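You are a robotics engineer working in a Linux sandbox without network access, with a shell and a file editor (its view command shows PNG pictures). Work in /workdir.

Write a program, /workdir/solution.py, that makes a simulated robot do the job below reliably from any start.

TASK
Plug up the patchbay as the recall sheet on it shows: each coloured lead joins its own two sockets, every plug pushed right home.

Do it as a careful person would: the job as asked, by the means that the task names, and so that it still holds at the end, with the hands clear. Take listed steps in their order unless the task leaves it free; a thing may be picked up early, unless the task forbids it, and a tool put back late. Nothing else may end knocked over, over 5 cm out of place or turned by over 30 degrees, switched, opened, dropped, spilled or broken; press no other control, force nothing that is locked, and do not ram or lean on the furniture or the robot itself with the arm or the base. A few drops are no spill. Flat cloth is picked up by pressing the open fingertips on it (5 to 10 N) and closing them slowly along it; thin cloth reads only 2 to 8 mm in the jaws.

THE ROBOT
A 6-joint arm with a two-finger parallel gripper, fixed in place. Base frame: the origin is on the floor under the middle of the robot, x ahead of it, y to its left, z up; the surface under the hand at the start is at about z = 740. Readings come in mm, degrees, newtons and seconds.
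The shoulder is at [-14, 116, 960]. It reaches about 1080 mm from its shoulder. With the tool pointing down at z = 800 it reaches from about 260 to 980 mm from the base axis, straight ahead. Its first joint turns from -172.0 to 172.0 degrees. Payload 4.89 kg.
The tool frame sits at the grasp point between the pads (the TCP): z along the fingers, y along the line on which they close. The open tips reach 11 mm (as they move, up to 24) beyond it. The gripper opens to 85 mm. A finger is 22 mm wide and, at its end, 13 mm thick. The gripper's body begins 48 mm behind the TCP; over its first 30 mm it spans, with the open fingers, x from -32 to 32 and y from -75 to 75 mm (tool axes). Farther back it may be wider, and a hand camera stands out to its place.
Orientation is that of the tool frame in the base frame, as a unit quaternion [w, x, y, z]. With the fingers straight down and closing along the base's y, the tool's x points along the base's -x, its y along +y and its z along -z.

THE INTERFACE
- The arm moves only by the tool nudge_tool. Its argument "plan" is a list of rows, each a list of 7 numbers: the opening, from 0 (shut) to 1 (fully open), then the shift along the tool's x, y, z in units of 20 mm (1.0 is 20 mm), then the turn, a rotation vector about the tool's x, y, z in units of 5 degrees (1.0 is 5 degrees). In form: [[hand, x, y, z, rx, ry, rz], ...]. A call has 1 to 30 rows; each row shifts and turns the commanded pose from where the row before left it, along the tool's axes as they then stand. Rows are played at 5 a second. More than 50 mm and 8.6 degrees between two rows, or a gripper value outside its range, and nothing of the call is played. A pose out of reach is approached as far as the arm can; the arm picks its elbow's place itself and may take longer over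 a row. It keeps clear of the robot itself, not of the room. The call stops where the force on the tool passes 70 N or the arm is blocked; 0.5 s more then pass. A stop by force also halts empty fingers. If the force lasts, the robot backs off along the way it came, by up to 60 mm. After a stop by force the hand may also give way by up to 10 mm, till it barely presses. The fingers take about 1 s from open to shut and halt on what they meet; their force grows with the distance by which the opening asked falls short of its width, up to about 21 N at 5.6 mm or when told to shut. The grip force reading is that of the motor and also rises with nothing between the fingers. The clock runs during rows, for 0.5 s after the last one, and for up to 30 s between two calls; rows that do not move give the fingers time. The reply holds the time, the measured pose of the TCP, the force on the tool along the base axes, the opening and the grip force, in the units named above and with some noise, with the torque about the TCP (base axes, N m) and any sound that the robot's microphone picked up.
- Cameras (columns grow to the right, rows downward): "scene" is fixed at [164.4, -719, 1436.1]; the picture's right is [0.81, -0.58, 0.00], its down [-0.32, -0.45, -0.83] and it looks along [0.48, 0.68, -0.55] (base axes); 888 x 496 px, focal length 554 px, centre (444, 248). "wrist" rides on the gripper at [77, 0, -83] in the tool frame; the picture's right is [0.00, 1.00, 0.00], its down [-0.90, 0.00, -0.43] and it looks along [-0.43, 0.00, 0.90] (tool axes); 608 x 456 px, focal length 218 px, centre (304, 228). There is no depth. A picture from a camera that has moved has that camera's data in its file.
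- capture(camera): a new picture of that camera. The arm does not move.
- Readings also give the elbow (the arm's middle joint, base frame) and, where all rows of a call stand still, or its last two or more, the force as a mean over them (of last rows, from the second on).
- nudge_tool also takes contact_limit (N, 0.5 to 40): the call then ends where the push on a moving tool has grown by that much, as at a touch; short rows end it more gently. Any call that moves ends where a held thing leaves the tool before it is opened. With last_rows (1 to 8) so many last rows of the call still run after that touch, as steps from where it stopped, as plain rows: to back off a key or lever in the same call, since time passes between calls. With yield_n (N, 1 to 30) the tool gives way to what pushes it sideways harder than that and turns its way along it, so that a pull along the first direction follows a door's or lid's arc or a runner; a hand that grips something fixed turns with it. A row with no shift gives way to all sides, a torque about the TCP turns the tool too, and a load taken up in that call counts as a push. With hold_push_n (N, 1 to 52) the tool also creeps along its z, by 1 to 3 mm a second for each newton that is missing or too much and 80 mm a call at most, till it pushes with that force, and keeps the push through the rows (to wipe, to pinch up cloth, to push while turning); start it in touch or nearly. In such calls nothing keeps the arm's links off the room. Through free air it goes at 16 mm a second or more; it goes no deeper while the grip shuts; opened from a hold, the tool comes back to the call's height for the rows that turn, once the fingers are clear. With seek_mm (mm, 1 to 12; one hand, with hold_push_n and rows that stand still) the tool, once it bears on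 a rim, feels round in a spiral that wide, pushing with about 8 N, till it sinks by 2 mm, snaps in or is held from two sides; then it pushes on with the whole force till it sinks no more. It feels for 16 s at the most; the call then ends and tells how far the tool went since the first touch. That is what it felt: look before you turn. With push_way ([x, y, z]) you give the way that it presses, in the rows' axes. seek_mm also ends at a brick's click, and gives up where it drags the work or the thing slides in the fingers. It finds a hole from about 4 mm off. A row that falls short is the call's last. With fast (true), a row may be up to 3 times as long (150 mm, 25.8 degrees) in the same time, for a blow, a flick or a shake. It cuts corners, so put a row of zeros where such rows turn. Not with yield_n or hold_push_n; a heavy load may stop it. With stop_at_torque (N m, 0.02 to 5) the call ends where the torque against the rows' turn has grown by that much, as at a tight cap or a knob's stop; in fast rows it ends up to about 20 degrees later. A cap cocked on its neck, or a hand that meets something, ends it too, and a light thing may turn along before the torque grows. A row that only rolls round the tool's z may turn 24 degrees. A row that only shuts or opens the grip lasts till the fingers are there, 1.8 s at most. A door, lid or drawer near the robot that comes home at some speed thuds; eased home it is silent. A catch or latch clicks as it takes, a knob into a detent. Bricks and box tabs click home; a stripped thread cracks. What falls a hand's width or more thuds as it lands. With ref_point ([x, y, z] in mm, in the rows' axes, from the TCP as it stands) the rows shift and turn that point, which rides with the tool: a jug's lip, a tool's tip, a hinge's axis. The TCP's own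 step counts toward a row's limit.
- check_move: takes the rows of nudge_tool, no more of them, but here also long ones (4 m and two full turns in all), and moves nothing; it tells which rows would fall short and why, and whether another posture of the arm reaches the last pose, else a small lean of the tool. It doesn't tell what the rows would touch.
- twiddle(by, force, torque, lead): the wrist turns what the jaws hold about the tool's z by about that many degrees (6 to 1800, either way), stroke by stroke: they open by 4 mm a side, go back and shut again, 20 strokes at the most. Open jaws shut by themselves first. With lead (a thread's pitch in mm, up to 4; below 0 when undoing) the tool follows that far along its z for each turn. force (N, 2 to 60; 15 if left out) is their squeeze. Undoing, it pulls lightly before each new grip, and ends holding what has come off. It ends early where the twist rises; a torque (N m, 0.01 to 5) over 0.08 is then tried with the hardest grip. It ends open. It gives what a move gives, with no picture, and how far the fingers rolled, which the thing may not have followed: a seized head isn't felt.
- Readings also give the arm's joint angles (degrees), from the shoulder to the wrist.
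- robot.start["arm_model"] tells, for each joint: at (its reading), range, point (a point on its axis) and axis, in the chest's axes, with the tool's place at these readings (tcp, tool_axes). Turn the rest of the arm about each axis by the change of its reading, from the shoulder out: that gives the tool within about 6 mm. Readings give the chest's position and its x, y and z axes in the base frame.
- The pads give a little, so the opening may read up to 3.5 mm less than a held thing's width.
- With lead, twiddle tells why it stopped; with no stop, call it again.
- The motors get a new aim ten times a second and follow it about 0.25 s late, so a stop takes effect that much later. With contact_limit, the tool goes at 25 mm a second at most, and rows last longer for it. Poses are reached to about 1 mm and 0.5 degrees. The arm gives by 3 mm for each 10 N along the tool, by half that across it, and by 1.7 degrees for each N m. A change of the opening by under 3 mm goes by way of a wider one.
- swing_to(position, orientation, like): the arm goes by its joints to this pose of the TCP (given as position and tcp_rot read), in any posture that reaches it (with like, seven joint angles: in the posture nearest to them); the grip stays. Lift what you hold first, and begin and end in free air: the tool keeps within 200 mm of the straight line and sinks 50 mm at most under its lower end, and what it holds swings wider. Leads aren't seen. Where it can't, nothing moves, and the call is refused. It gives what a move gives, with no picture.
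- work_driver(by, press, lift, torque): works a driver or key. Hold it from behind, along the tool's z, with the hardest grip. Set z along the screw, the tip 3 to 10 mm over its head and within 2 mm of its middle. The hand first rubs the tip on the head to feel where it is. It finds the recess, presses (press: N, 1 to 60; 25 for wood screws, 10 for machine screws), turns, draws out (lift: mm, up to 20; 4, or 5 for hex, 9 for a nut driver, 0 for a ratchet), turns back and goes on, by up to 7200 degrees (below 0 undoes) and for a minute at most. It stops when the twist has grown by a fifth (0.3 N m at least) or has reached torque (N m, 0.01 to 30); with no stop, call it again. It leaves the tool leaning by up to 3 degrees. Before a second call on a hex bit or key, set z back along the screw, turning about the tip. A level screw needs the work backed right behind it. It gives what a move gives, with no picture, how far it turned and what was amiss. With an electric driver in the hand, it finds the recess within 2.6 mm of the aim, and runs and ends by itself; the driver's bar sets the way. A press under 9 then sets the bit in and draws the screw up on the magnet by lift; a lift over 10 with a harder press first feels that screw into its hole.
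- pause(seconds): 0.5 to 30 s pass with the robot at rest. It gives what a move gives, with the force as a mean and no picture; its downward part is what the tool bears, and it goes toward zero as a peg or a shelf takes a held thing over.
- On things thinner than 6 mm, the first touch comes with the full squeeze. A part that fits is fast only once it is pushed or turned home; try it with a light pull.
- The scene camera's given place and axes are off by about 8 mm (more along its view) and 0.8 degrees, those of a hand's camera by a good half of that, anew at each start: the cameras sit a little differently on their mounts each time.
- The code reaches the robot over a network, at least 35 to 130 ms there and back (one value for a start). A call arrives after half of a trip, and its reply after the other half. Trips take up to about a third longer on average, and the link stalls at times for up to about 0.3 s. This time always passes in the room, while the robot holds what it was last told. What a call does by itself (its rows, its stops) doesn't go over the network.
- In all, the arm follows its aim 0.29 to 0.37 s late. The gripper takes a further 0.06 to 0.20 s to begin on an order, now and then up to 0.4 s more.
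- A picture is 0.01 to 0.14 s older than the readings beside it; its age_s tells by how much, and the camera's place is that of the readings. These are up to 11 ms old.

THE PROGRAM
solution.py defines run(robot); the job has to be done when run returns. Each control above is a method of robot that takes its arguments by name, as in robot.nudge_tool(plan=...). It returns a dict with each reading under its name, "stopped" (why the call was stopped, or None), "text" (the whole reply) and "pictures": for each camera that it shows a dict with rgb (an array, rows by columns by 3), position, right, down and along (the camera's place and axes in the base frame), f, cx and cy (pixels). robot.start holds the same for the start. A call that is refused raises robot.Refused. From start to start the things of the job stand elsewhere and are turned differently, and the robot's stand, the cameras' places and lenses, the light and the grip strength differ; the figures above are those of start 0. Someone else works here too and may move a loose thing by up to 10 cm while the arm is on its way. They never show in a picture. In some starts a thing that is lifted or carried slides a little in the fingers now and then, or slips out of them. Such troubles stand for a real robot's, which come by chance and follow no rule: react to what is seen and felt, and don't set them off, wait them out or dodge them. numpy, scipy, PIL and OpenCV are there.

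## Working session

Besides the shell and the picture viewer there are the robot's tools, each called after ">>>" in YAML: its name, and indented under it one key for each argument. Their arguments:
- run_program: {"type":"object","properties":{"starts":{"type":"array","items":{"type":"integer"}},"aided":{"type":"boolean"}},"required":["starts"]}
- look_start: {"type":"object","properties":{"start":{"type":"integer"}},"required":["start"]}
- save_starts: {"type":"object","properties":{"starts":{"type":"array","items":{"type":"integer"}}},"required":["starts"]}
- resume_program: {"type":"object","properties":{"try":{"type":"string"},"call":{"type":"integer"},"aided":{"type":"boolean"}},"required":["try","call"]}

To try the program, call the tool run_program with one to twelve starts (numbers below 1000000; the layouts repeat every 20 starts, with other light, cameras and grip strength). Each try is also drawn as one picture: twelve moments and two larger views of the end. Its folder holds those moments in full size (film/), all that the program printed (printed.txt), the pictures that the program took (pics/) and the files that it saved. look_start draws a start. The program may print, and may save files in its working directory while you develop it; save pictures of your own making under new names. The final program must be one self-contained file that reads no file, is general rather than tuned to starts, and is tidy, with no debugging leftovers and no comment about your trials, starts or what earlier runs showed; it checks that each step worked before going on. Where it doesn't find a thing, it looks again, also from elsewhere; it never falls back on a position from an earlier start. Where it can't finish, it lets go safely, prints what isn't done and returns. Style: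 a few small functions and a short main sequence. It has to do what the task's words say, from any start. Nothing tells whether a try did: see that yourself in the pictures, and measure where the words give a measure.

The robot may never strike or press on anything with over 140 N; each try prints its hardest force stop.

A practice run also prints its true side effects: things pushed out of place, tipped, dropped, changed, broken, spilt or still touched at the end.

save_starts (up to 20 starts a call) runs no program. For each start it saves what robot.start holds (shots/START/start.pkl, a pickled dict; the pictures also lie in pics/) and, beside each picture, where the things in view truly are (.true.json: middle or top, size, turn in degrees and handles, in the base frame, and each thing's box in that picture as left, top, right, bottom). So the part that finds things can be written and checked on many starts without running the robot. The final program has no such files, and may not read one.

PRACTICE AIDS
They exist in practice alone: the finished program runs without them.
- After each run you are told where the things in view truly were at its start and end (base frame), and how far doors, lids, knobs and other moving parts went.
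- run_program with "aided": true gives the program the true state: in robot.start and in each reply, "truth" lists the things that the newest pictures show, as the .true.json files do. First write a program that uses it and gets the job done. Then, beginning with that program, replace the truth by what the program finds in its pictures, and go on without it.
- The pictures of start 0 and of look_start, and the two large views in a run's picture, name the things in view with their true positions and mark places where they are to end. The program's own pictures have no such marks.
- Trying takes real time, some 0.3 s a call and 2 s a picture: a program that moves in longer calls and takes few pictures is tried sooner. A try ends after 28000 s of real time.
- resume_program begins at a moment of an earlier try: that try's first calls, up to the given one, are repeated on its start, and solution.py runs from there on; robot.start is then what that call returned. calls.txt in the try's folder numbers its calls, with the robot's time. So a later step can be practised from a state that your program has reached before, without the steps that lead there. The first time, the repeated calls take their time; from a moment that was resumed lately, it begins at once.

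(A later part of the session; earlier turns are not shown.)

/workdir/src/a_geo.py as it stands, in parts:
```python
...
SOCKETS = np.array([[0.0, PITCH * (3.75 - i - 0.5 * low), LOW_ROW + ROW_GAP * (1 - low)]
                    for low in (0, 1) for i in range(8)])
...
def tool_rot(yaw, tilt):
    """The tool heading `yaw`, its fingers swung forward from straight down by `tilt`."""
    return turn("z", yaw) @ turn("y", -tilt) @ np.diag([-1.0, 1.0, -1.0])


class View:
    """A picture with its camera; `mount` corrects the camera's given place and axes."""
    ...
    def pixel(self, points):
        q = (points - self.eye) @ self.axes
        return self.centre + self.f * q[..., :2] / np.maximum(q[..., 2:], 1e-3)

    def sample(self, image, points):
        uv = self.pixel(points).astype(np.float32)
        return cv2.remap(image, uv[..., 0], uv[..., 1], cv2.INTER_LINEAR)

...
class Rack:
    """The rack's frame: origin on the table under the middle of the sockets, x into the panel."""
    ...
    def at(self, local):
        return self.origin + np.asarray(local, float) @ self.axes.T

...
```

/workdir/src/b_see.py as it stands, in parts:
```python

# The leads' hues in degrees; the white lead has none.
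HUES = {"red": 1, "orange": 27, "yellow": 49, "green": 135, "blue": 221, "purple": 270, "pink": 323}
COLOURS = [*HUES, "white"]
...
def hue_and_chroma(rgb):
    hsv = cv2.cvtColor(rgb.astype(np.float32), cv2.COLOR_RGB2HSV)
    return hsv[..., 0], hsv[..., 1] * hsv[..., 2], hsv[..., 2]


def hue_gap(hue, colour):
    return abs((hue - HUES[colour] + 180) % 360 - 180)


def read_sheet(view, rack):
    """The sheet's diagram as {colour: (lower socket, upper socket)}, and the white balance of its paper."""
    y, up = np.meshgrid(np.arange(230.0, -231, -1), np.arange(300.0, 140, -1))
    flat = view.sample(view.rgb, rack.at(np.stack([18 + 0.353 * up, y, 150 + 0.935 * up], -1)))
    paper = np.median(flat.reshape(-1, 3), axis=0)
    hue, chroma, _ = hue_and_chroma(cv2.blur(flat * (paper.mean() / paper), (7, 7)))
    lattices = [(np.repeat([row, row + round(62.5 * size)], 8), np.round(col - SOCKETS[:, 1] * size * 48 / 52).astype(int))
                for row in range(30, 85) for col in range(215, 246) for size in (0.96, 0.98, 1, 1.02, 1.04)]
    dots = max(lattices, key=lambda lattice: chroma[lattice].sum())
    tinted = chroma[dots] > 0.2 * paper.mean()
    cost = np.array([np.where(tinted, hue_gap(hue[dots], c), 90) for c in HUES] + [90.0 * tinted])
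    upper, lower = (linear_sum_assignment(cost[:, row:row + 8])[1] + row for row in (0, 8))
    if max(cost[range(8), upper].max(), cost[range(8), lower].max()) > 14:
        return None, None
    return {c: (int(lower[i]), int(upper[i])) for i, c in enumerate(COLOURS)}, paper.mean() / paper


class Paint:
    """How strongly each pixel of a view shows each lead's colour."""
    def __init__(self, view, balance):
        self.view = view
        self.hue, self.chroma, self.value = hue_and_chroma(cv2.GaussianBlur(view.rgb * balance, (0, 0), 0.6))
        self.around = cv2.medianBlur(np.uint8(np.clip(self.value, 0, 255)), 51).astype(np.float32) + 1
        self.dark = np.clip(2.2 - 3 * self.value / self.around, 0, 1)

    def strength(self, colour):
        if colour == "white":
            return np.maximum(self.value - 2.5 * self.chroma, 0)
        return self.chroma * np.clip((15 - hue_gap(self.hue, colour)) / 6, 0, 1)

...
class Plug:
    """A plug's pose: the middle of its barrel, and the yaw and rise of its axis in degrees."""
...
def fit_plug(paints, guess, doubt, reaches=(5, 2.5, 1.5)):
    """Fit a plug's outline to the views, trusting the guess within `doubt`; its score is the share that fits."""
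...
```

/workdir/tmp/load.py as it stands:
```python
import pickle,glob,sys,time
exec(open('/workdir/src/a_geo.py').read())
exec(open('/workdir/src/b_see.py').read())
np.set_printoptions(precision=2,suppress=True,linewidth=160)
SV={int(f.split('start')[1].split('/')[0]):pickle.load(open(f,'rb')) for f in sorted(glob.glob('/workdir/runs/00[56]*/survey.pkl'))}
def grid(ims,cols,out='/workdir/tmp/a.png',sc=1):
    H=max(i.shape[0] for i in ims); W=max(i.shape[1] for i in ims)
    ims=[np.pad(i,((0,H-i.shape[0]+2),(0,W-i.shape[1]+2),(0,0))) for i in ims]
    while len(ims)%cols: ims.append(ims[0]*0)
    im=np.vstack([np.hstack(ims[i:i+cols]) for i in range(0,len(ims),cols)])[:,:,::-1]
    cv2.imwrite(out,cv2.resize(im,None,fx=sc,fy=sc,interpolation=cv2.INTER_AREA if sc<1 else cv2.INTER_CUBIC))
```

View /workdir/tmp/a.png

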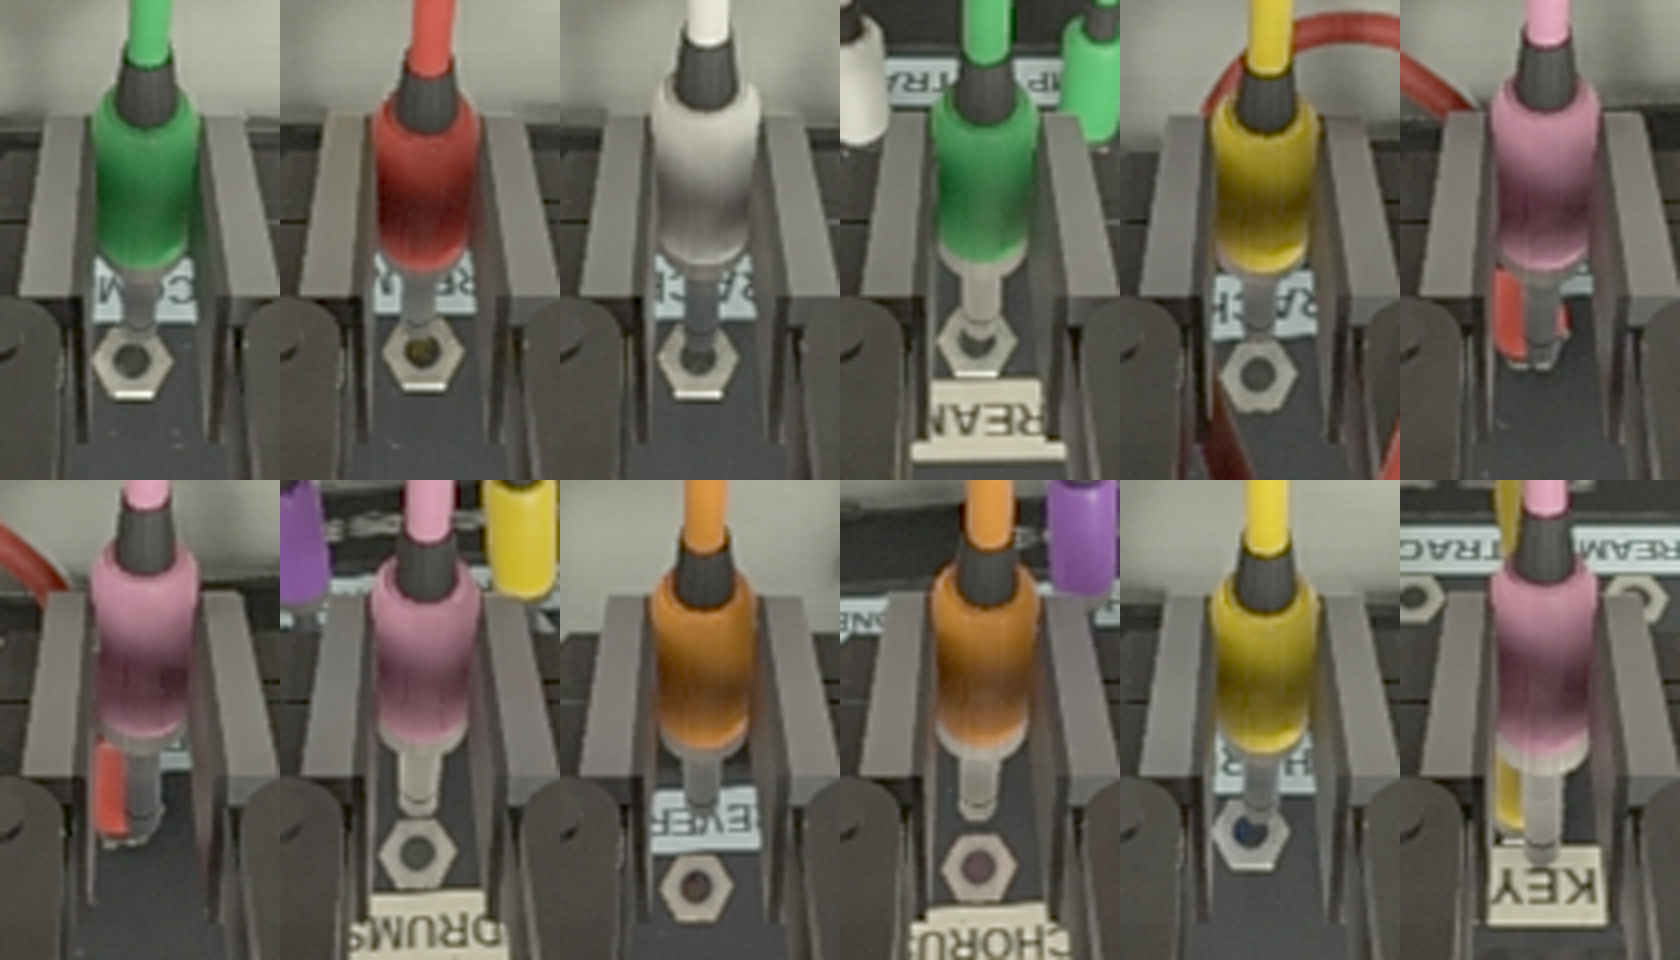

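```bash
cd /workdir && head -1 runs/007_start0/log.txt && cat runs/007_start0/pics/034_wrist.json && python3 - <<'E'
import re,json
exec(open('/workdir/src/a_geo.py').read())
exec(open('/workdir/src/b_see.py').read())
np.set_printoptions(precision=1,suppress=True,linewidth=160)
import pickle
st=pickle.load(open('shots/0/start.pkl','rb'))
w,x,y,z=st['tcp_rot']; R=Rotation.from_quat([x,y,z,w]).as_matrix(); P=np.array(st['position'])
p0=st['pictures']['wrist']; L=tool_rot(0,20)@R.T
cam={k:L@np.array(p0[k]) for k in ('right','down','along')}; cam['position']=L@(np.array(p0['position'])-P)
print(cam, p0.keys())
mount=np.array([-2.8,0.3,3.2,-0.3,0.2,-0.2])
cases=[('007',34,'green',[5.6,0,-20.5,0,.5],'true 5.0 -20.3 r1'),('007',61,'red',[5.1,0,-18.9,0,.2],'5.4 -18.7 r-1'),('007',128,'white',[3.3,0,-19.6,0,.1],'2.9 -19.7 r4'),('007',159,'green',[6,0,-21,0,0],'4.9 -20.6 r1'),
('007',233,'yellow',[6.2,0,-19.8,0,-.3],'6.8 -20.1 r1'),('007',263,'pink',[5,0,-20.6,0,0],''),('007',288,'pink',[3.2,0,-19.8,0,0],''),('007',431,'pink',[5.8,0,-20.3,0,0],''),('007',457,'orange',[5.7,0,-19.9,0,0],''),('007',482,'orange',[5.4,0,-20.5,0,0],''),('007',508,'purple',[5.3,0,-19.5,0,0],''),('007',405,'purple',[5.3,0,-20.3,0,0],''),('007',380,'blue',[5.8,0,-24.8,0,0],'rot 38'),('007',355,'blue',[4.4,0,-24.9,0,0],'lost'),
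('008',33,'yellow',[5.7,0,-19.6,0,0],'6.0 -19.5 r0'),('008',86,'yellow',[4.1,0,-20.4,0,0],'3.5 -20.8 r1'),('008',116,'pink',[5.1,0,-20,0,0],''),('008',156,'purple',[3.8,0,-20,0,0],'')]
_o=outline
def outline(plug,eye):
    a,b=_o(plug,eye); return a[18:],b[18:]
for r,i,c,g,t in cases:
    rgb=cv2.imread('runs/%s_start0/pics/%03d_wrist.png'%(r,i))[:,:,::-1].copy()
    v=View({**p0,**cam,'rgb':rgb},mount); paint=Paint(v,np.array([.98,.98,1.05]))
    f=fit_plug([paint],Plug(c,g),np.array([1.5,.01,1.0,.01,10]),(4,2,1))
    print(r,i,c,np.array(g),f.pose,'%.2f'%f.score,t)
E
```

```text
[12 20] rack [816.5 -44.1 739.8   1. ] [-2.8  0.2  3.1 -0.4  0.1 -0.2] [16, 16, 16, 15] 0.03
{"position": [646.4, 122.7, 873.1], "right": [-0.0211, 0.9998, 0.0006], "down": [0.7042, 0.0144, 0.7099], "along": [0.7098, 0.0153, -0.7043], "f": 218.2, "cx": 304.0, "cy": 228.0, "age_s": 0.022}{'right': array([-0.,  1.,  0.]), 'down': array([0.7, 0. , 0.7]), 'along': array([ 0.7,  0. , -0.7]), 'position': array([-100.5,    0.3,   51.5])} dict_keys(['position', 'right', 'down', 'along', 'f', 'cx', 'cy', 'age_s', 'rgb'])
007 34 green [  5.6   0.  -20.5   0.    0.5] [  6.2  -0.  -20.2   0.    1.8] 1.00 true 5.0 -20.3 r1
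007 61 red [  5.1   0.  -18.9   0.    0.2] [  5.3   0.  -18.9  -0.    0.4] 0.93 5.4 -18.7 r-1
007 128 white [  3.3   0.  -19.6   0.    0.1] [  2.9   0.  -19.5  -0.    3.9] 0.80 2.9 -19.7 r4
007 159 green [  6   0 -21   0   0] [  5.7   0.  -21.1  -0.   -0.8] 0.87 4.9 -20.6 r1
007 233 yellow [  6.2   0.  -19.8   0.   -0.3] [  6.4   0.  -19.4  -0.    1.2] 0.87 6.8 -20.1 r1
007 263 pink [  5.    0.  -20.6   0.    0. ] [  5.1   0.  -20.5  -0.    7.3] 0.40 
007 288 pink [  3.2   0.  -19.8   0.    0. ] [  2.7  -0.  -13.4  -0.   29.8] 0.47 
007 431 pink [  5.8   0.  -20.3   0.    0. ] [  5.9  -0.  -20.2   0.    3.4] 0.20 
007 457 orange [  5.7   0.  -19.9   0.    0. ] [  5.9   0.  -19.9  -0.    0.3] 0.87 
007 482 orange [  5.4   0.  -20.5   0.    0. ] [  5.8   0.  -20.1  -0.    1. ] 0.93 
007 508 purple [  5.3   0.  -19.5   0.    0. ] [  5.2   0.  -19.6  -0.   -0.1] 0.87 
007 405 purple [  5.3   0.  -20.3   0.    0. ] [  5.2   0.  -20.2  -0.    0.8] 0.93 
007 380 blue [  5.8   0.  -24.8   0.    0. ] [  5.8   0.  -24.8   0.    0. ] 0.00 rot 38
007 355 blue [  4.4   0.  -24.9   0.    0. ] [  4.4   0.  -24.9   0.    0. ] 0.00 lost
008 33 yellow [  5.7   0.  -19.6   0.    0. ] [  6.    0.  -19.3  -0.    0.8] 1.00 6.0 -19.5 r0
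008 86 yellow [  4.1   0.  -20.4   0.    0. ] [  3.9   0.  -20.5  -0.    1.1] 1.00 3.5 -20.8 r1
008 116 pink [  5.1   0.  -20.    0.    0. ] [  5.7  -0.  -19.6   0.   -3. ] 0.27 
008 156 purple [  3.8   0.  -20.    0.    0. ] [  3.6   0.  -19.9  -0.    1.8] 0.87 
```

```bash
cd /workdir && cat > tmp/hand.py <<'E'
import re,json
exec(open('/workdir/src/a_geo.py').read())
exec(open('/workdir/src/b_see.py').read())
np.set_printoptions(precision=1,suppress=True,linewidth=200)
import pickle
st=pickle.load(open('/workdir/shots/0/start.pkl','rb'))
w,x,y,z=st['tcp_rot']; R=Rotation.from_quat([x,y,z,w]).as_matrix(); P=np.array(st['position'])
p0=st['pictures']['wrist']; L=tool_rot(0,20)@R.T
cam={k:L@np.array(p0[k]) for k in ('right','down','along')}; cam['position']=L@(np.array(p0['position'])-P)
mount=np.array([-2.8,0.3,3.2,-0.3,0.2,-0.2])
cases=[('007',34,'green',[5.6,0,-20.5,0,.5],'true 5.0 -20.3 r1'),('007',61,'red',[5.1,0,-18.9,0,.2],'5.4 -18.7 r-1'),('007',128,'white',[3.3,0,-19.6,0,.1],'2.9 -19.7 r4'),('007',159,'green',[6,0,-21,0,0],'4.9 -20.6 r1'),
('007',233,'yellow',[6.2,0,-19.8,0,-.3],'6.8 -20.1 r1'),('007',263,'pink',[5,0,-20.6,0,0],''),('007',288,'pink',[3.2,0,-19.8,0,0],''),('007',431,'pink',[5.8,0,-20.3,0,0],''),('007',457,'orange',[5.7,0,-19.9,0,0],''),('007',482,'orange',[5.4,0,-20.5,0,0],''),('007',508,'purple',[5.3,0,-19.5,0,0],''),('007',405,'purple',[5.3,0,-20.3,0,0],''),('007',380,'blue',[5.8,0,-24.8,0,0],'rot 38'),('007',355,'blue',[4.4,0,-24.9,0,0],'lost'),
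('008',33,'yellow',[5.7,0,-19.6,0,0],'6.0 -19.5 r0'),('008',86,'yellow',[4.1,0,-20.4,0,0],'3.5 -20.8 r1'),('008',116,'pink',[5.1,0,-20,0,0],''),('008',156,'purple',[3.8,0,-20,0,0],'')]
def P_(r,i):
    rgb=cv2.imread('/workdir/runs/%s_start0/pics/%03d_wrist.png'%(r,i))[:,:,::-1].copy()
    return Paint(View({**p0,**cam,'rgb':rgb},mount),np.array([.98,.98,1.05]))
E
python3 - <<'E'
exec(open('/workdir/tmp/hand.py').read())
ims=[]
for r,i,c,g,t in cases:
    if c not in('pink','white','green'): continue
    p=P_(r,i)
    col=308
    print(r,i,c); print(' hue',p.hue[236:300:2,col].round().astype(int)); print(' chr',p.chroma[236:300:2,col].round().astype(int)); print(' val',p.value[236:300:2,col].round().astype(int))
E
```

```text
007 34 green
 hue [131 132 132 126 105  61  80 100  54  81 121 130 130 130 131 131 132 132 130 129 129 128 129 129 130 129 131 129 114  52  44  61]
 chr [93 92 74 23  2  2  2  1  1  1 11 37 49 52 53 52 48 43 38 34 32 33 34 37 39 43 51 53 25  8  4  0]
 val [133 132 121  41  35  32  30  27  26  23  26  57  80  76  73  70  63  56  50  45  44  46  48  50  55  61  71  85  79  65  50  42]
007 128 white
 hue [ 58  68 117  83  56  75  53  55  47  49  50  52  53  48  53  52  57  50  38  34  30  30  31  32  29  42  51  43  38  38  36 198]
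 chr [ 7  3  1  2  2  2  1  2  9 12 11 12 12 11  9  7  6  6  5  5  6  7  8  7  7  7  6  7  8  5  1  2]
 val [116  40  40  38  37  35  32  28  41 129 154 143 130 119 110 101  86  71  57  46  42  46  50  54  61  71  89 107  63  61  42  41]
007 159 green
 hue [131 131 130 120  85  57  59  72  76  92 126 131 130 131 131 131 129 128 129 127 125 126 126 124 126 127 126 115  62  37  41  46]
 chr [89 87 59 14  3  2  2  3  2  4 25 57 59 57 55 51 46 41 38 36 34 33 33 35 39 44 50 37 15 14 11 12]
 val [130 129 102  39  35  33  31  28  25  24  39  85  90  83  79  72  67  60  57  55  54  56  56  59  66  75  86 102 111 109  96  94]
007 263 pink
 hue [338 359  13  66  71  25  29  21 350 340 338 338 337 338 338 338 337 338 339 340 344 348 346 347 343 339 340 338 345  24  40  57]
 chr [41  6  2  1  1  1  2  3 15 47 59 58 56 53 48 42 36 31 25 22 20 19 20 21 25 31 41 52 32 11  5  2]
 val [106  41  40  37  37  35  33  31  39 112 143 135 127 117 108  96  78  63  48  39  35  36  39  41  53  68  89 127 102  63  54  41]
007 288 pink
 hue [ 57  41  37  56  69  42 347 340 337 338 338 340 339 339 338 336 338 339 344 347 348 346 344 343 342 338 340   7  39  45  30  18]
 chr [ 3  3  2  2  2  2 18 50 61 61 58 54 50 44 38 30 24 22 20 18 19 20 21 25 29 37 35 13  8  5  2  1]
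 val [ 38  38  38  36  32  31  42 119 153 144 134 123 114 101  84  65  49  39  34  34  36  37  40  49  64  83 103  70  64  46  42  42]
007 431 pink
 hue [337 336 338 359  59  78  55  61  51 357 340 339 338 338 339 339 338 338 341 345 345 345 347 344 340 339 338 346  24  38  37  43]
 chr [72 68 37  6  1  1  2  1  1  8 38 55 54 51 48 43 37 30 25 22 22 24 27 29 34 40 46 33 16 13 12 13]
 val [172 169  94  31  28  28  28  27  24  28  93 130 122 117 107  96  81  66  54  47  46  52  58  64  75  90 110 115 100  91  91  92]
008 116 pink
 hue [ 14  70  70  79  67  82  58 349 339 338 339 338 337 338 339 338 338 340 341 344 343 343 342 342 343 340 339 337 340   3  35  34]
 chr [ 4  2  2  2  2  2  1 14 45 56 56 55 52 46 40 33 27 23 20 19 19 20 19 20 23 29 37 48 52 26 21 16]
 val [ 43  41  40  37  37  36  31  38 112 143 136 128 119 107  92  76  60  48  41  40  39  42  42  43  53  67  86 114 143 139 135 128]
```

```bash
cd /workdir && cat tmp/t3.py | head -40; python3 - <<'E'
exec(open('/workdir/tmp/load.py').read())
s=SV[21]; print(type(s), s.keys() if isinstance(s,dict) else len(s))
for k,v in (s.items() if isinstance(s,dict) else enumerate(s)): print(k,type(v), (len(v) if hasattr(v,'__len__') else v))
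E
```

```text
exec(open('/workdir/tmp/load.py').read())
import collections
acc=collections.defaultdict(list)
for s,D in SV.items():
    rack=Rack(D['rack']); plan,bal=read_sheet(View(D['sheet']['pic'],D['mount']),rack)
    for k in D:
        if k[:3] not in('low','top'): continue
        P=Paint(View(D[k]['pic'],D['mount']),bal)
        for t in D[k]['truth']:
            if 'plug' not in t['name'] or t['yaw']>0: continue
            c=t['name'].split()[0]; yaw=t['yaw']+90
            g=Plug(c,[*(np.array(t['centre'])-12*turn('z',yaw)[:,0]-[0,0,740-rack.table]),yaw,0])
            uv=P.view.pixel(g.middle)
            if not(170<uv[0]<440 and 25<uv[1]<235): continue
            q=fit_plug([P],g,np.array([3,3,.01,5,.01]),(2,1.5))
            at,way,sharp=find_edges(P,P.strength(c),q,1.5)
            i,o=(P.view.pixel(x) for x in outline(q,P.view.eye))
            r=((at-i)*way).sum(1); r[~sharp]=np.nan
            sc=np.linalg.norm(o-i,axis=1)
            dd=q.middle-g.middle
            acc[k[:3]].append(np.r_[r/sc,dd@q.axis,dd@q.side,q.yaw-yaw]); acc[k[:3]+c].append(acc[k[:3]][-1]); acc['s%d'%s+k[:3]].append(acc[k[:3]][-1])
for k in ('low','top'):
    v=np.array(acc[k]); print(k,len(v),np.nanmedian(v,0),np.nanstd(v,0)[-3:],sep='\n')
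for k in sorted(acc):
    if 'low' in k: v=np.array(acc[k]); print(k,len(v),np.array([np.nanmedian(v[:,a:b]) for a,b in((0,18),(18,25),(25,30),(30,33))]),end=' | ')
<class 'dict'> dict_keys(['far', 'sheet', 'cal0', 'cal1', 'cal2', 'cal3', 'rack', 'mount', 'top0', 'top1', 'top2', 'top3', 'low0', 'low1', 'low2'])
far <class 'dict'> 4
sheet <class 'dict'> 4
cal0 <class 'dict'> 4
cal1 <class 'dict'> 4
cal2 <class 'dict'> 4
cal3 <class 'dict'> 4
rack <class 'numpy.ndarray'> 4
mount <class 'numpy.ndarray'> 6
top0 <class 'dict'> 4
top1 <class 'dict'> 4
top2 <class 'dict'> 4
top3 <class 'dict'> 4
low0 <class 'dict'> 4
low1 <class 'dict'> 4
low2 <class 'dict'> 4
```

```bash
cd /workdir && python3 - <<'E'
exec(open('/workdir/tmp/load.py').read())
np.set_printoptions(precision=0,suppress=True,linewidth=200)
for s,D in SV.items():
    rack=Rack(D['rack']); plan,bal=read_sheet(View(D['sheet']['pic'],D['mount']),rack)
    out={c:[] for c in HUES}
    for k in ('top0','top1','top2','top3','low0','low1','low2'):
        P=Paint(View(D[k]['pic'],D['mount']),bal)
        x,y=np.meshgrid(np.arange(-300,-40,2.),np.arange(-480,400,2.))
        g=rack.at(np.stack([x,y,0*x+5],-1)); uv=P.view.pixel(g).round().astype(int)
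        ok=(uv[...,0]>0)&(uv[...,0]<607)&(uv[...,1]>0)&(uv[...,1]<280); u,v=uv[ok].T
        h,ch,va=P.hue[v,u],P.chroma[v,u],P.value[v,u]
        for c in HUES:
            m=(hue_gap(h,c)<(20 if c in('pink','green','blue','purple') else 10))&(ch>0.28*va)&(ch>35)
            out[c]+=list((h[m]-HUES[c]+180)%360-180)
    print(s,np.round(bal,2)*100,' '.join('%s %s'%(c[:3],np.percentile(v,[10,50,90])) for c,v in out.items()))
D=SV[21]
grid([SV[s]['far']['pic']['rgb'] for s in (21,22,23,24,26,27)],3)
E
```

```text
9 [ 92.  97. 113.] red [-0.  1.  4.] ora [-3.  6.  9.] yel [-5. -1.  2.] gre [-6. -1.  1.] blu [-0.  1.  3.] pur [-2. -0.  2.] pin [-3.  4. 11.]
21 [ 97.  98. 106.] red [-1.  0.  2.] ora [-6. -2.  9.] yel [-3. -1.  0.] gre [-2. -0.  1.] blu [0. 2. 3.] pur [-5. -3.  1.] pin [-1.  2.  7.]
22 [ 94.  97. 110.] red [-1.  1.  2.] ora [-5. -2.  9.] yel [-2.  0.  1.] gre [-3. -0.  1.] blu [0. 1. 3.] pur [-4. -2.  2.] pin [-6.  0.  6.]
23 [ 96.  97. 107.] red [-1.  0.  1.] ora [-6. -4. -0.] yel [-9. -0.  1.] gre [-1.  0.  2.] blu [1. 2. 3.] pur [-6. -3. -1.] pin [-4. -1.  3.]
24 [ 95.  98. 108.] red [-0.  1.  3.] ora [-5. -3. -0.] yel [-10.  -3.   0.] gre [-4. -1. -0.] blu [0. 1. 3.] pur [-3. -1.  1.] pin [1. 3. 9.]
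26 [ 90.  97. 116.] red [-1.  1.  4.] ora [-5. -3. -1.] yel [-3. -0.  1.] gre [-6. -1.  1.] blu [0. 1. 3.] pur [-1.  1.  3.] pin [-3.  1.  7.]
27 [ 93.  99. 109.] red [-0.  2.  4.] ora [-5. -3. -2.] yel [-2.  1.  3.] gre [-6. -1.  0.] blu [-0.  1.  2.] pur [-3.  0.  4.] pin [-0.  3.  8.]
32 [ 96.  98. 107.] red [-1.  1.  2.] ora [-6. -4. -2.] yel [-1. -0.  1.] gre [-2.  0.  3.] blu [-0.  1.  2.] pur [-5. -2.  1.] pin [0. 3. 7.]
34 [100.  98. 101.] red [2. 4. 8.] ora [-3. -2.  7.] yel [-9. -6.  0.] gre [-6. -4. -2.] blu [-2. -1.  1.] pur [-3. -1.  2.] pin [ 8. 10. 13.]Traceback (most recent call last):
  File "<stdin>", line 15, in <module>
  File "<stdin>", line 15, in <genexpr>
    return _quantile_unchecked(
        a, q, axis, out, overwrite_input, method, keepdims, weights)
    return _ureduce(a,
                    func=_quantile_ureduce_func,
    ...<5 lines>...
                    overwrite_input=overwrite_input,
                    method=method)
    r = func(a, **kwargs)
    result = _quantile(arr,
                       quantiles=q,
    ...<2 lines>...
                       out=out,
                       weights=wgt)
    slices_having_nans = np.isnan(arr[-1, ...])
                                  ~~~^^^^^^^^^
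IndexError: index -1 is out of bounds for axis 0 with size 0
```

View /workdir/tmp/a.png

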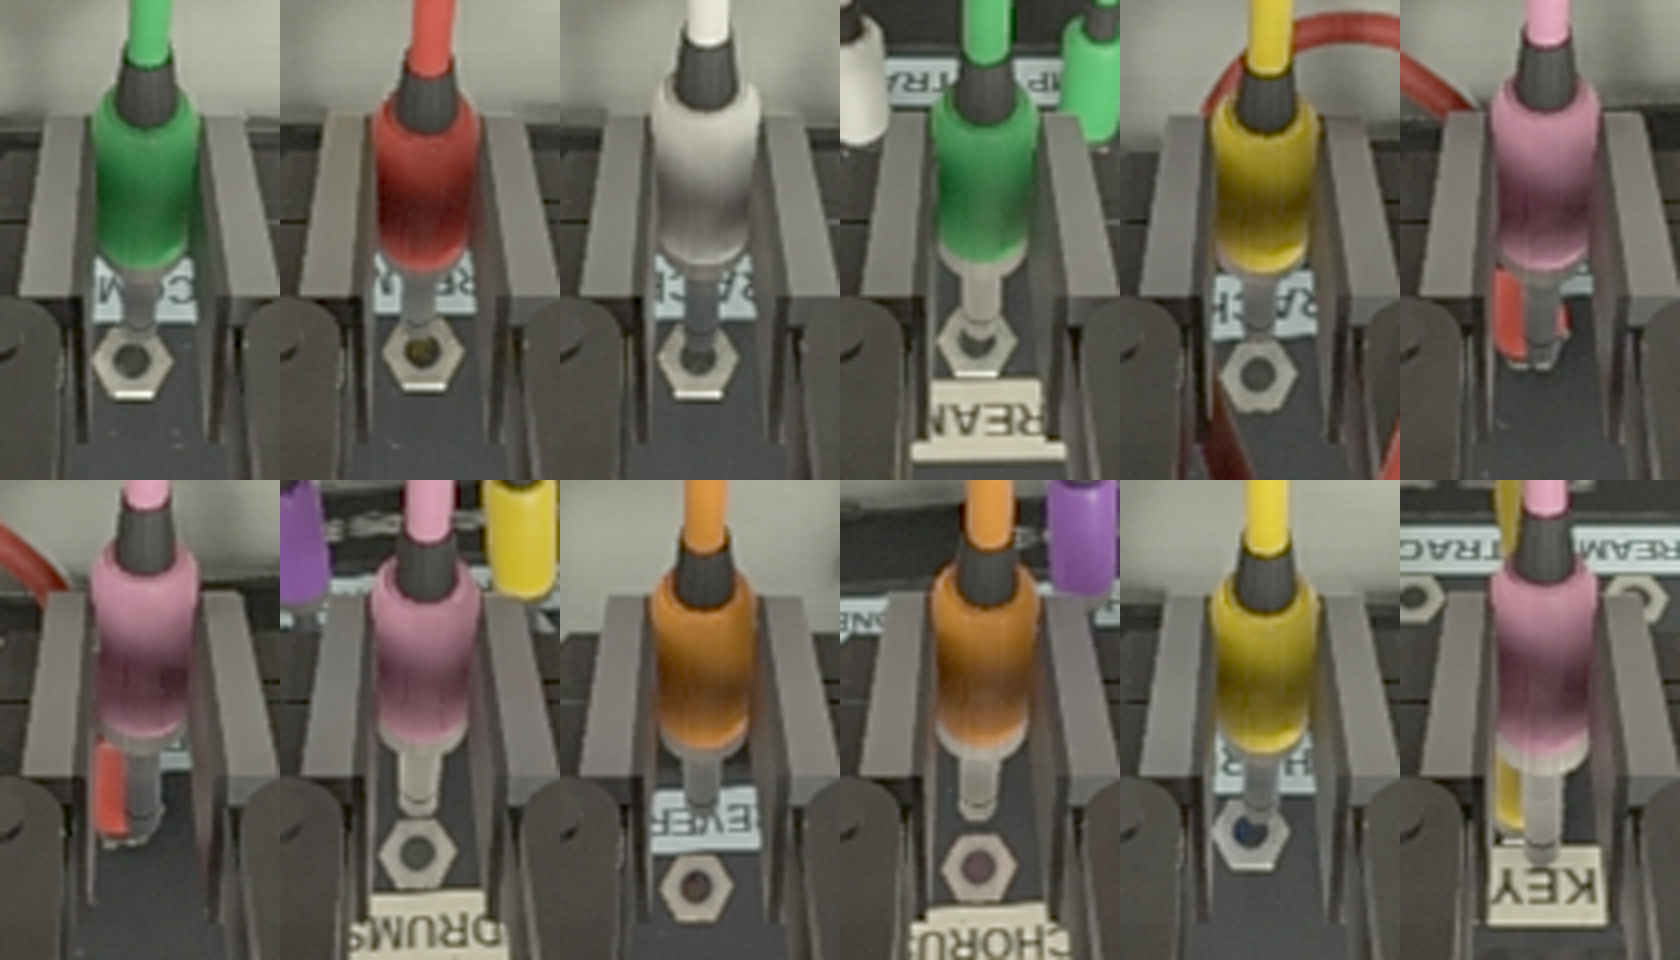

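```bash
cd /workdir && python3 - <<'E'
exec(open('/workdir/tmp/load.py').read())
np.set_printoptions(precision=0,suppress=True,linewidth=200)
for s,D in SV.items():
    rack=Rack(D['rack']); o=[]
    y, up = np.meshgrid(np.arange(230.0, -231, -1), np.arange(300.0, 140, -1))
    for k in ('sheet','far'):
        view=View(D[k]['pic'],D['mount'])
        flat = view.sample(view.rgb, rack.at(np.stack([18 + 0.353 * up, y, 150 + 0.935 * up], -1)))
        paper=np.median(flat.reshape(-1,3),axis=0); o+=[paper,100*paper.mean()/paper]
    for k in ('far','top1','low1'):
        view=View(D[k]['pic'],D['mount'])
        x,y=np.meshgrid(np.arange(-200,-40,2.),np.arange(-200,200,2.))
        t=view.sample(view.rgb,rack.at(np.stack([x,y,0*x],-1))).reshape(-1,3); t=np.median(t[t.sum(1)>0],axis=0); o+=[t,100*t.mean()/t]
    print(s,*o)
grid([SV[s]['far']['pic']['rgb'] for s in (21,22,34,36,37,39)],3)
E
```

```text
9 [221. 210. 181.] [ 92.  97. 113.] [230. 207. 190.] [ 91. 101. 110.] [158. 151. 129.] [ 92.  97. 113.] [147. 135. 119.] [ 91.  99. 112.] [142. 134. 115.] [ 92.  97. 113.]
21 [184. 182. 168.] [ 97.  98. 106.] [172. 168. 155.] [ 96.  98. 106.] [124. 126. 116.] [ 98.  97. 105.] [113. 113. 104.] [ 97.  97. 106.] [108. 109.  99.] [ 98.  97. 106.]
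22 [223. 218. 191.] [ 94.  97. 110.] [201. 192. 169.] [ 93.  98. 111.] [127. 126. 109.] [ 95.  96. 111.] [128. 128. 111.] [ 96.  96. 110.] [126. 126. 110.] [ 96.  96. 110.]
23 [206. 204. 185.] [ 96.  97. 107.] [173. 167. 151.] [ 95.  98. 108.] [131. 133. 122.] [ 98.  97. 105.] [123. 124. 114.] [ 98.  97. 106.] [122. 124. 112.] [ 98.  96. 107.]
24 [227. 219. 198.] [ 95.  98. 108.] [187. 177. 158.] [ 93.  98. 110.] [138. 136. 122.] [ 96.  97. 108.] [121. 117. 106.] [ 95.  98. 108.] [113. 109.  98.] [ 94.  98. 109.]
26 [228. 211. 177.] [ 90.  97. 116.] [209. 192. 161.] [ 90.  98. 116.] [137. 129. 106.] [ 91.  96. 117.] [125. 117.  97.] [ 90.  97. 116.] [121. 112.  94.] [ 90.  97. 116.]
27 [229. 217. 196.] [ 93.  99. 109.] [199. 187. 180.] [ 95. 101. 105.] [147. 142. 128.] [ 95.  98. 109.] [135. 129. 114.] [ 93.  98. 111.] [121. 116. 103.] [ 94.  98. 110.]
32 [202. 198. 182.] [ 96.  98. 107.] [197. 194. 177.] [ 96.  98. 107.] [142. 141. 126.] [ 96.  97. 108.] [119. 119. 108.] [ 97.  97. 107.] [107. 106.  94.] [ 96.  97. 109.]
34 [171. 174. 169.] [100.  98. 101.] [187. 189. 173.] [ 98.  97. 106.] [127. 132. 119.] [ 99.  95. 106.] [108. 110. 100.] [ 98.  96. 106.] [112. 113. 104.] [ 98.  97. 105.]
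36 [199. 192. 163.] [ 93.  96. 113.] [173. 162. 138.] [ 91.  97. 114.] [129. 128. 107.] [ 94.  95. 113.] [120. 117.  99.] [ 93.  96. 113.] [108. 106.  89.] [ 94.  95. 113.]
37 [189. 189. 171.] [ 97.  97. 107.] [47. 48. 45.] [ 99.  97. 104.] [146. 149. 135.] [ 98.  96. 106.] [123. 125. 113.] [ 98.  96. 106.] [112. 113. 102.] [ 97.  96. 107.]
39 [227. 210. 179.] [ 90.  98. 115.] [223. 206. 175.] [ 90.  98. 115.] [163. 155. 130.] [ 92.  96. 115.] [136. 126. 103.] [ 89.  97. 118.] [130. 119.  98.] [ 89.  97. 118.]
```

View /workdir/tmp/a.png

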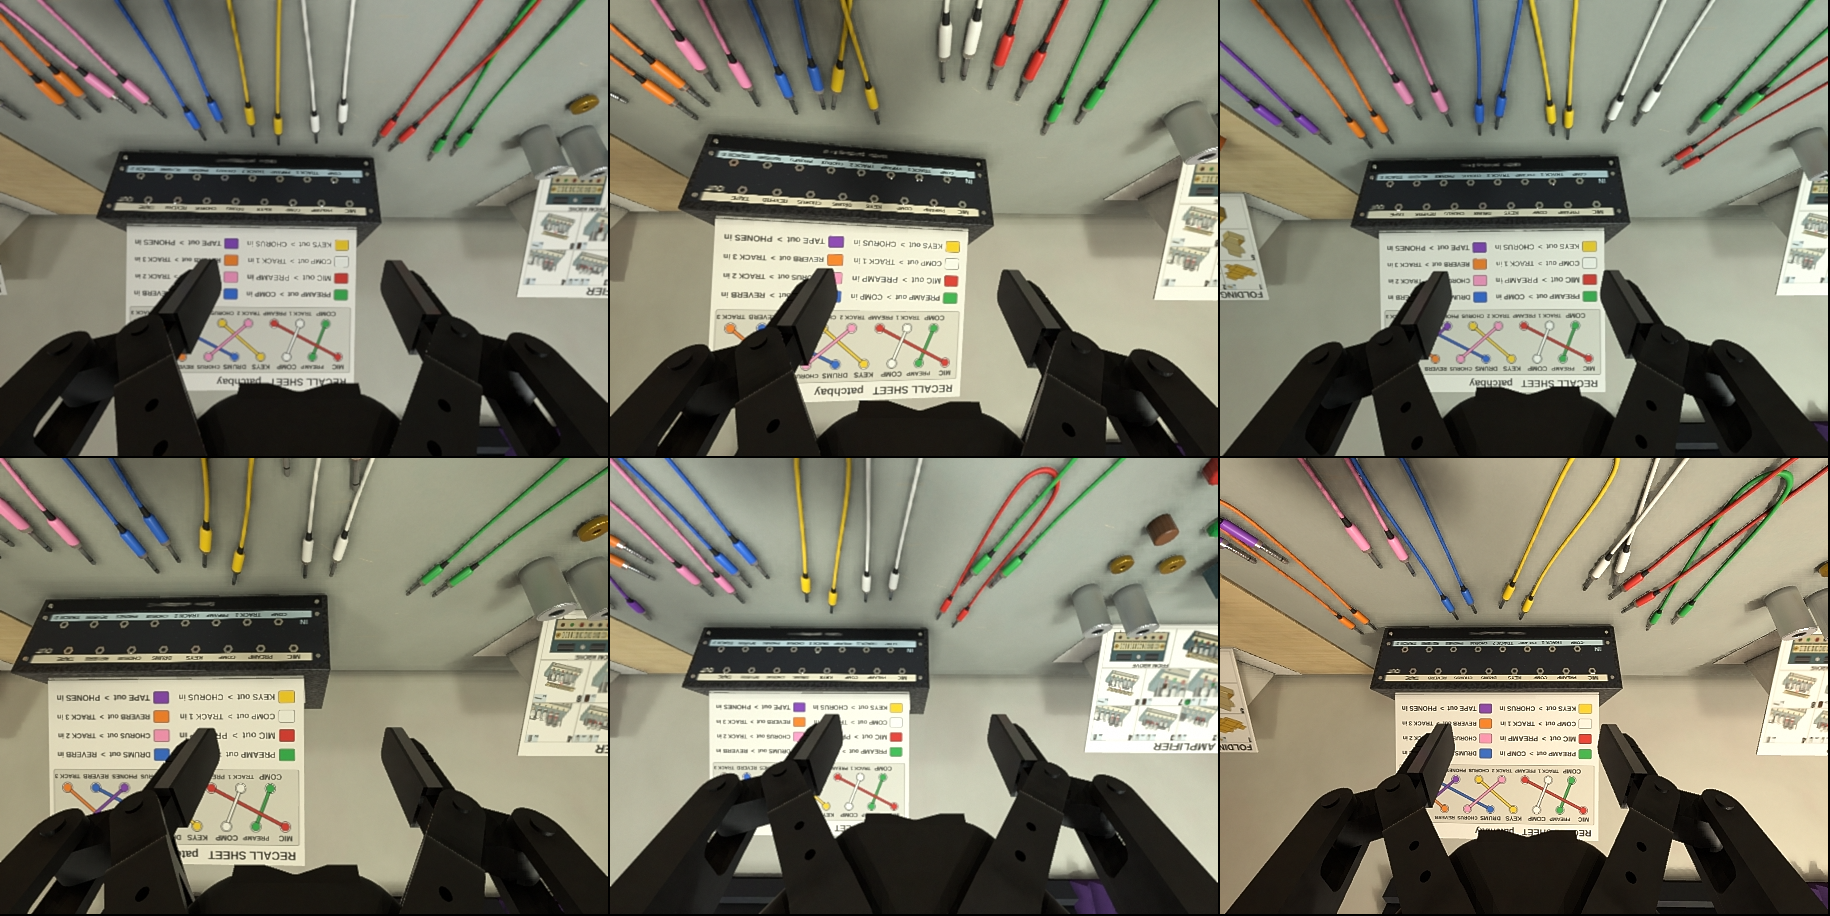

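```bash
cd /workdir && python3 - <<'E'
import re
s=open('src/b_see.py').read()
s=s.replace('''        self.view = view
        self.hue, self.chroma, self.value = hue_and_chroma(cv2.GaussianBlur(view.rgb * balance, (0, 0), 0.6))
''','''        self.view, rgb = view, cv2.GaussianBlur(view.rgb * balance, (0, 0), 0.6)
        _, chroma, value = hue_and_chroma(rgb)
        grey = np.median(rgb[(chroma < 0.12 * value) & (value > 50)], axis=0)
        self.hue, self.chroma, self.value = hue_and_chroma(rgb * grey.mean() / grey)
''')
open('src/b_see.py','w').write(s)
E
python3 - <<'E'
exec(open('/workdir/tmp/load.py').read())
np.set_printoptions(precision=0,suppress=True,linewidth=200)
for s,D in SV.items():
    rack=Rack(D['rack']); plan,bal=read_sheet(View(D['sheet']['pic'],D['mount']),rack)
    out={c:[] for c in HUES}
    for k in ('top0','top1','top2','top3','low0','low1','low2'):
        P=Paint(View(D[k]['pic'],D['mount']),bal)
        x,y=np.meshgrid(np.arange(-300,-40,2.),np.arange(-450,400,2.))
        g=rack.at(np.stack([x,y,0*x+5],-1)); uv=P.view.pixel(g).round().astype(int)
        ok=(uv[...,0]>0)&(uv[...,0]<607)&(uv[...,1]>0)&(uv[...,1]<280); u,v=uv[ok].T
        h,ch,va=P.hue[v,u],P.chroma[v,u],P.value[v,u]
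        for c in HUES:
            m=(hue_gap(h,c)<(20 if c in('pink','green','blue','purple') else 10))&(ch>(0.25 if c=='pink' else .45)*va)&(ch>30)
            out[c]+=list((h[m]-HUES[c]+180)%360-180)
    print(s,' '.join('%s %s'%(c[:3],np.percentile(v or [99],[10,50,90])) for c,v in out.items()))
E
python3 - <<'E'
exec(open('/workdir/tmp/hand.py').read())
for r,i,c,g,t in cases:
    if c not in('pink',): continue
    p=P_(r,i)
    print(r,i,c,' hue',p.hue[230:300:2,308].round().astype(int))
E
```

```text
9 red [-0.  1.  3.] ora [-5. -2.  3.] yel [-5. -3.  0.] gre [-7. -2.  0.] blu [0. 2. 4.] pur [-2. -0.  2.] pin [-7.  4. 12.]
21 red [-2. -0.  2.] ora [-7. -5. -2.] yel [-5. -3. -2.] gre [-3. -1.  0.] blu [1. 2. 4.] pur [-3. -1.  3.] pin [0. 3. 8.]
22 red [-2.  0.  1.] ora [-6. -4. -1.] yel [-4. -2. -0.] gre [-4. -1.  1.] blu [1. 2. 4.] pur [-3. -1.  2.] pin [-6.  1.  8.]
23 red [-1.  0.  1.] ora [-6. -5. -2.] yel [-4. -3. -1.] gre [-2. -1.  0.] blu [1. 3. 4.] pur [-2. -1.  1.] pin [-1.  2.  6.]
24 red [-1.  1.  2.] ora [-6. -4. -2.] yel [-4. -2. -1.] gre [-5. -2. -0.] blu [1. 2. 4.] pur [-2. -0.  2.] pin [0. 4. 9.]
26 red [-1.  1.  4.] ora [-6. -3. -2.] yel [-4. -2. -0.] gre [-7. -1.  1.] blu [1. 2. 3.] pur [-1.  1.  4.] pin [-3.  1.  9.]
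27 red [-1.  1.  3.] ora [-6. -4. -3.] yel [-4. -2.  1.] gre [-6. -1.  0.] blu [1. 2. 3.] pur [-1.  2.  6.] pin [0. 4. 9.]
32 red [-1.  0.  1.] ora [-8. -6. -4.] yel [-4. -2. -1.] gre [-2. -0.  2.] blu [1. 2. 4.] pur [-3. -1.  2.] pin [0. 3. 7.]
34 red [-0.  1.  3.] ora [-6. -4. -2.] yel [-5. -3. -2.] gre [-3. -1.  0.] blu [1. 2. 4.] pur [-3. -1.  1.] pin [2. 4. 8.]
36 red [-2.  0.  2.] ora [-6. -4. -0.] yel [-4. -3. -1.] gre [99. 99. 99.] blu [1. 2. 4.] pur [-4. -2.  1.] pin [-2.  3.  8.]
37 red [-1. -0.  1.] ora [-7. -5. -3.] yel [-4. -3. -2.] gre [-3. -1.  1.] blu [1. 3. 4.] pur [-2. -0.  1.] pin [2. 4. 6.]
39 red [-1.  1.  4.] ora [-5. -3. -1.] yel [-4. -2. -0.] gre [-11.  -2.  -1.] blu [1. 2. 4.] pur [-2.  0.  3.] pin [-9.  2. 11.]
007 263 pink  hue [326 326 325 327 323 282 250 249 264 277 314 341 330 328 328 328 329 329 329 329 330 332 333 338 342 339 341 335 331 331 328 331 355 330 265]
007 288 pink  hue [324 330 328 276 301 279 271 250 300 338 330 327 328 329 331 330 330 329 328 330 333 338 341 342 340 337 336 333 329 327 340 346 344 273 256]
007 431 pink  hue [326 326 326 327 326 328 335 261 240 274 256 261 342 330 329 329 329 330 330 329 329 333 337 338 337 339 335 332 330 329 331 349   4 352   9]
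008 116 pink  hue [326 324 331 312 253 252 235 256 229 262 339 330 329 330 329 328 329 330 330 330 332 334 337 336 335 334 335 334 332 330 329 329 339   5 347]
```

```bash
cd /workdir && python3 - <<'E'
s=open('src/b_see.py').read()
s=s.replace('''# The leads' hues in degrees; the white lead has none.
HUES = {"red": 1, "orange": 27, "yellow": 49, "green": 135, "blue": 221, "purple": 270, "pink": 323}''','''# The leads' hues and how far they may stray, in degrees; the white lead has none.
HUES = {"red": (1, 14), "orange": (24, 14), "yellow": (47, 14), "green": (134, 22), "blue": (223, 20),
        "purple": (270, 20), "pink": (328, 21)}''')
s=s.replace("hue - HUES[colour] + 180","hue - HUES[colour][0] + 180").replace("(15 - hue_gap(self.hue, colour)) / 6","(HUES[colour][1] - hue_gap(self.hue, colour)) / 6")
s=s.replace("max(cost[range(8), upper].max(), cost[range(8), lower].max()) > 14","max(cost[range(8), upper].max(), cost[range(8), lower].max()) > 18")
open('src/b_see.py','w').write(s)
E
python3 - <<'E'
exec(open('/workdir/tmp/load.py').read())
np.set_printoptions(precision=0,suppress=True,linewidth=250)
ims=[]
for s,D in SV.items():
    rack=Rack(D['rack']); plan,bal=read_sheet(View(D['sheet']['pic'],D['mount']),rack)
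    print(s,list(plan.values())==[(10, 0), (15, 6), (12, 3), (8, 1), (14, 4), (13, 7), (11, 5), (9, 2)],end=' ')
    y,x=np.meshgrid(np.arange(560,-560,-1.8),np.arange(80,-420,-1.8)); g=rack.at(np.stack([x,y,0*x+4],-1))
    best=np.full(x.shape,1e9); im=np.zeros(x.shape+(3,),np.uint8)
    for k in ('top0','top1','top2','top3'):
        v=View(D[k]['pic'],D['mount']); d=np.linalg.norm(g-v.eye,axis=-1); m=d<best; best[m]=d[m]; im[m]=v.sample(v.rgb,g)[m]
    for sy in SOCKETS[:,1]: cv2.circle(im,(int((560-sy)/1.8),44),2,(255,255,0),-1)
    cv2.putText(im,str(s),(5,20),0,.7,(255,255,0),2); ims.append(im)
grid(ims,3)
E
```

```text
9 True 21 True 22 True 23 True 24 True 26 True 27 True 32 True 34 True 36 True 37 True 39 True 
```

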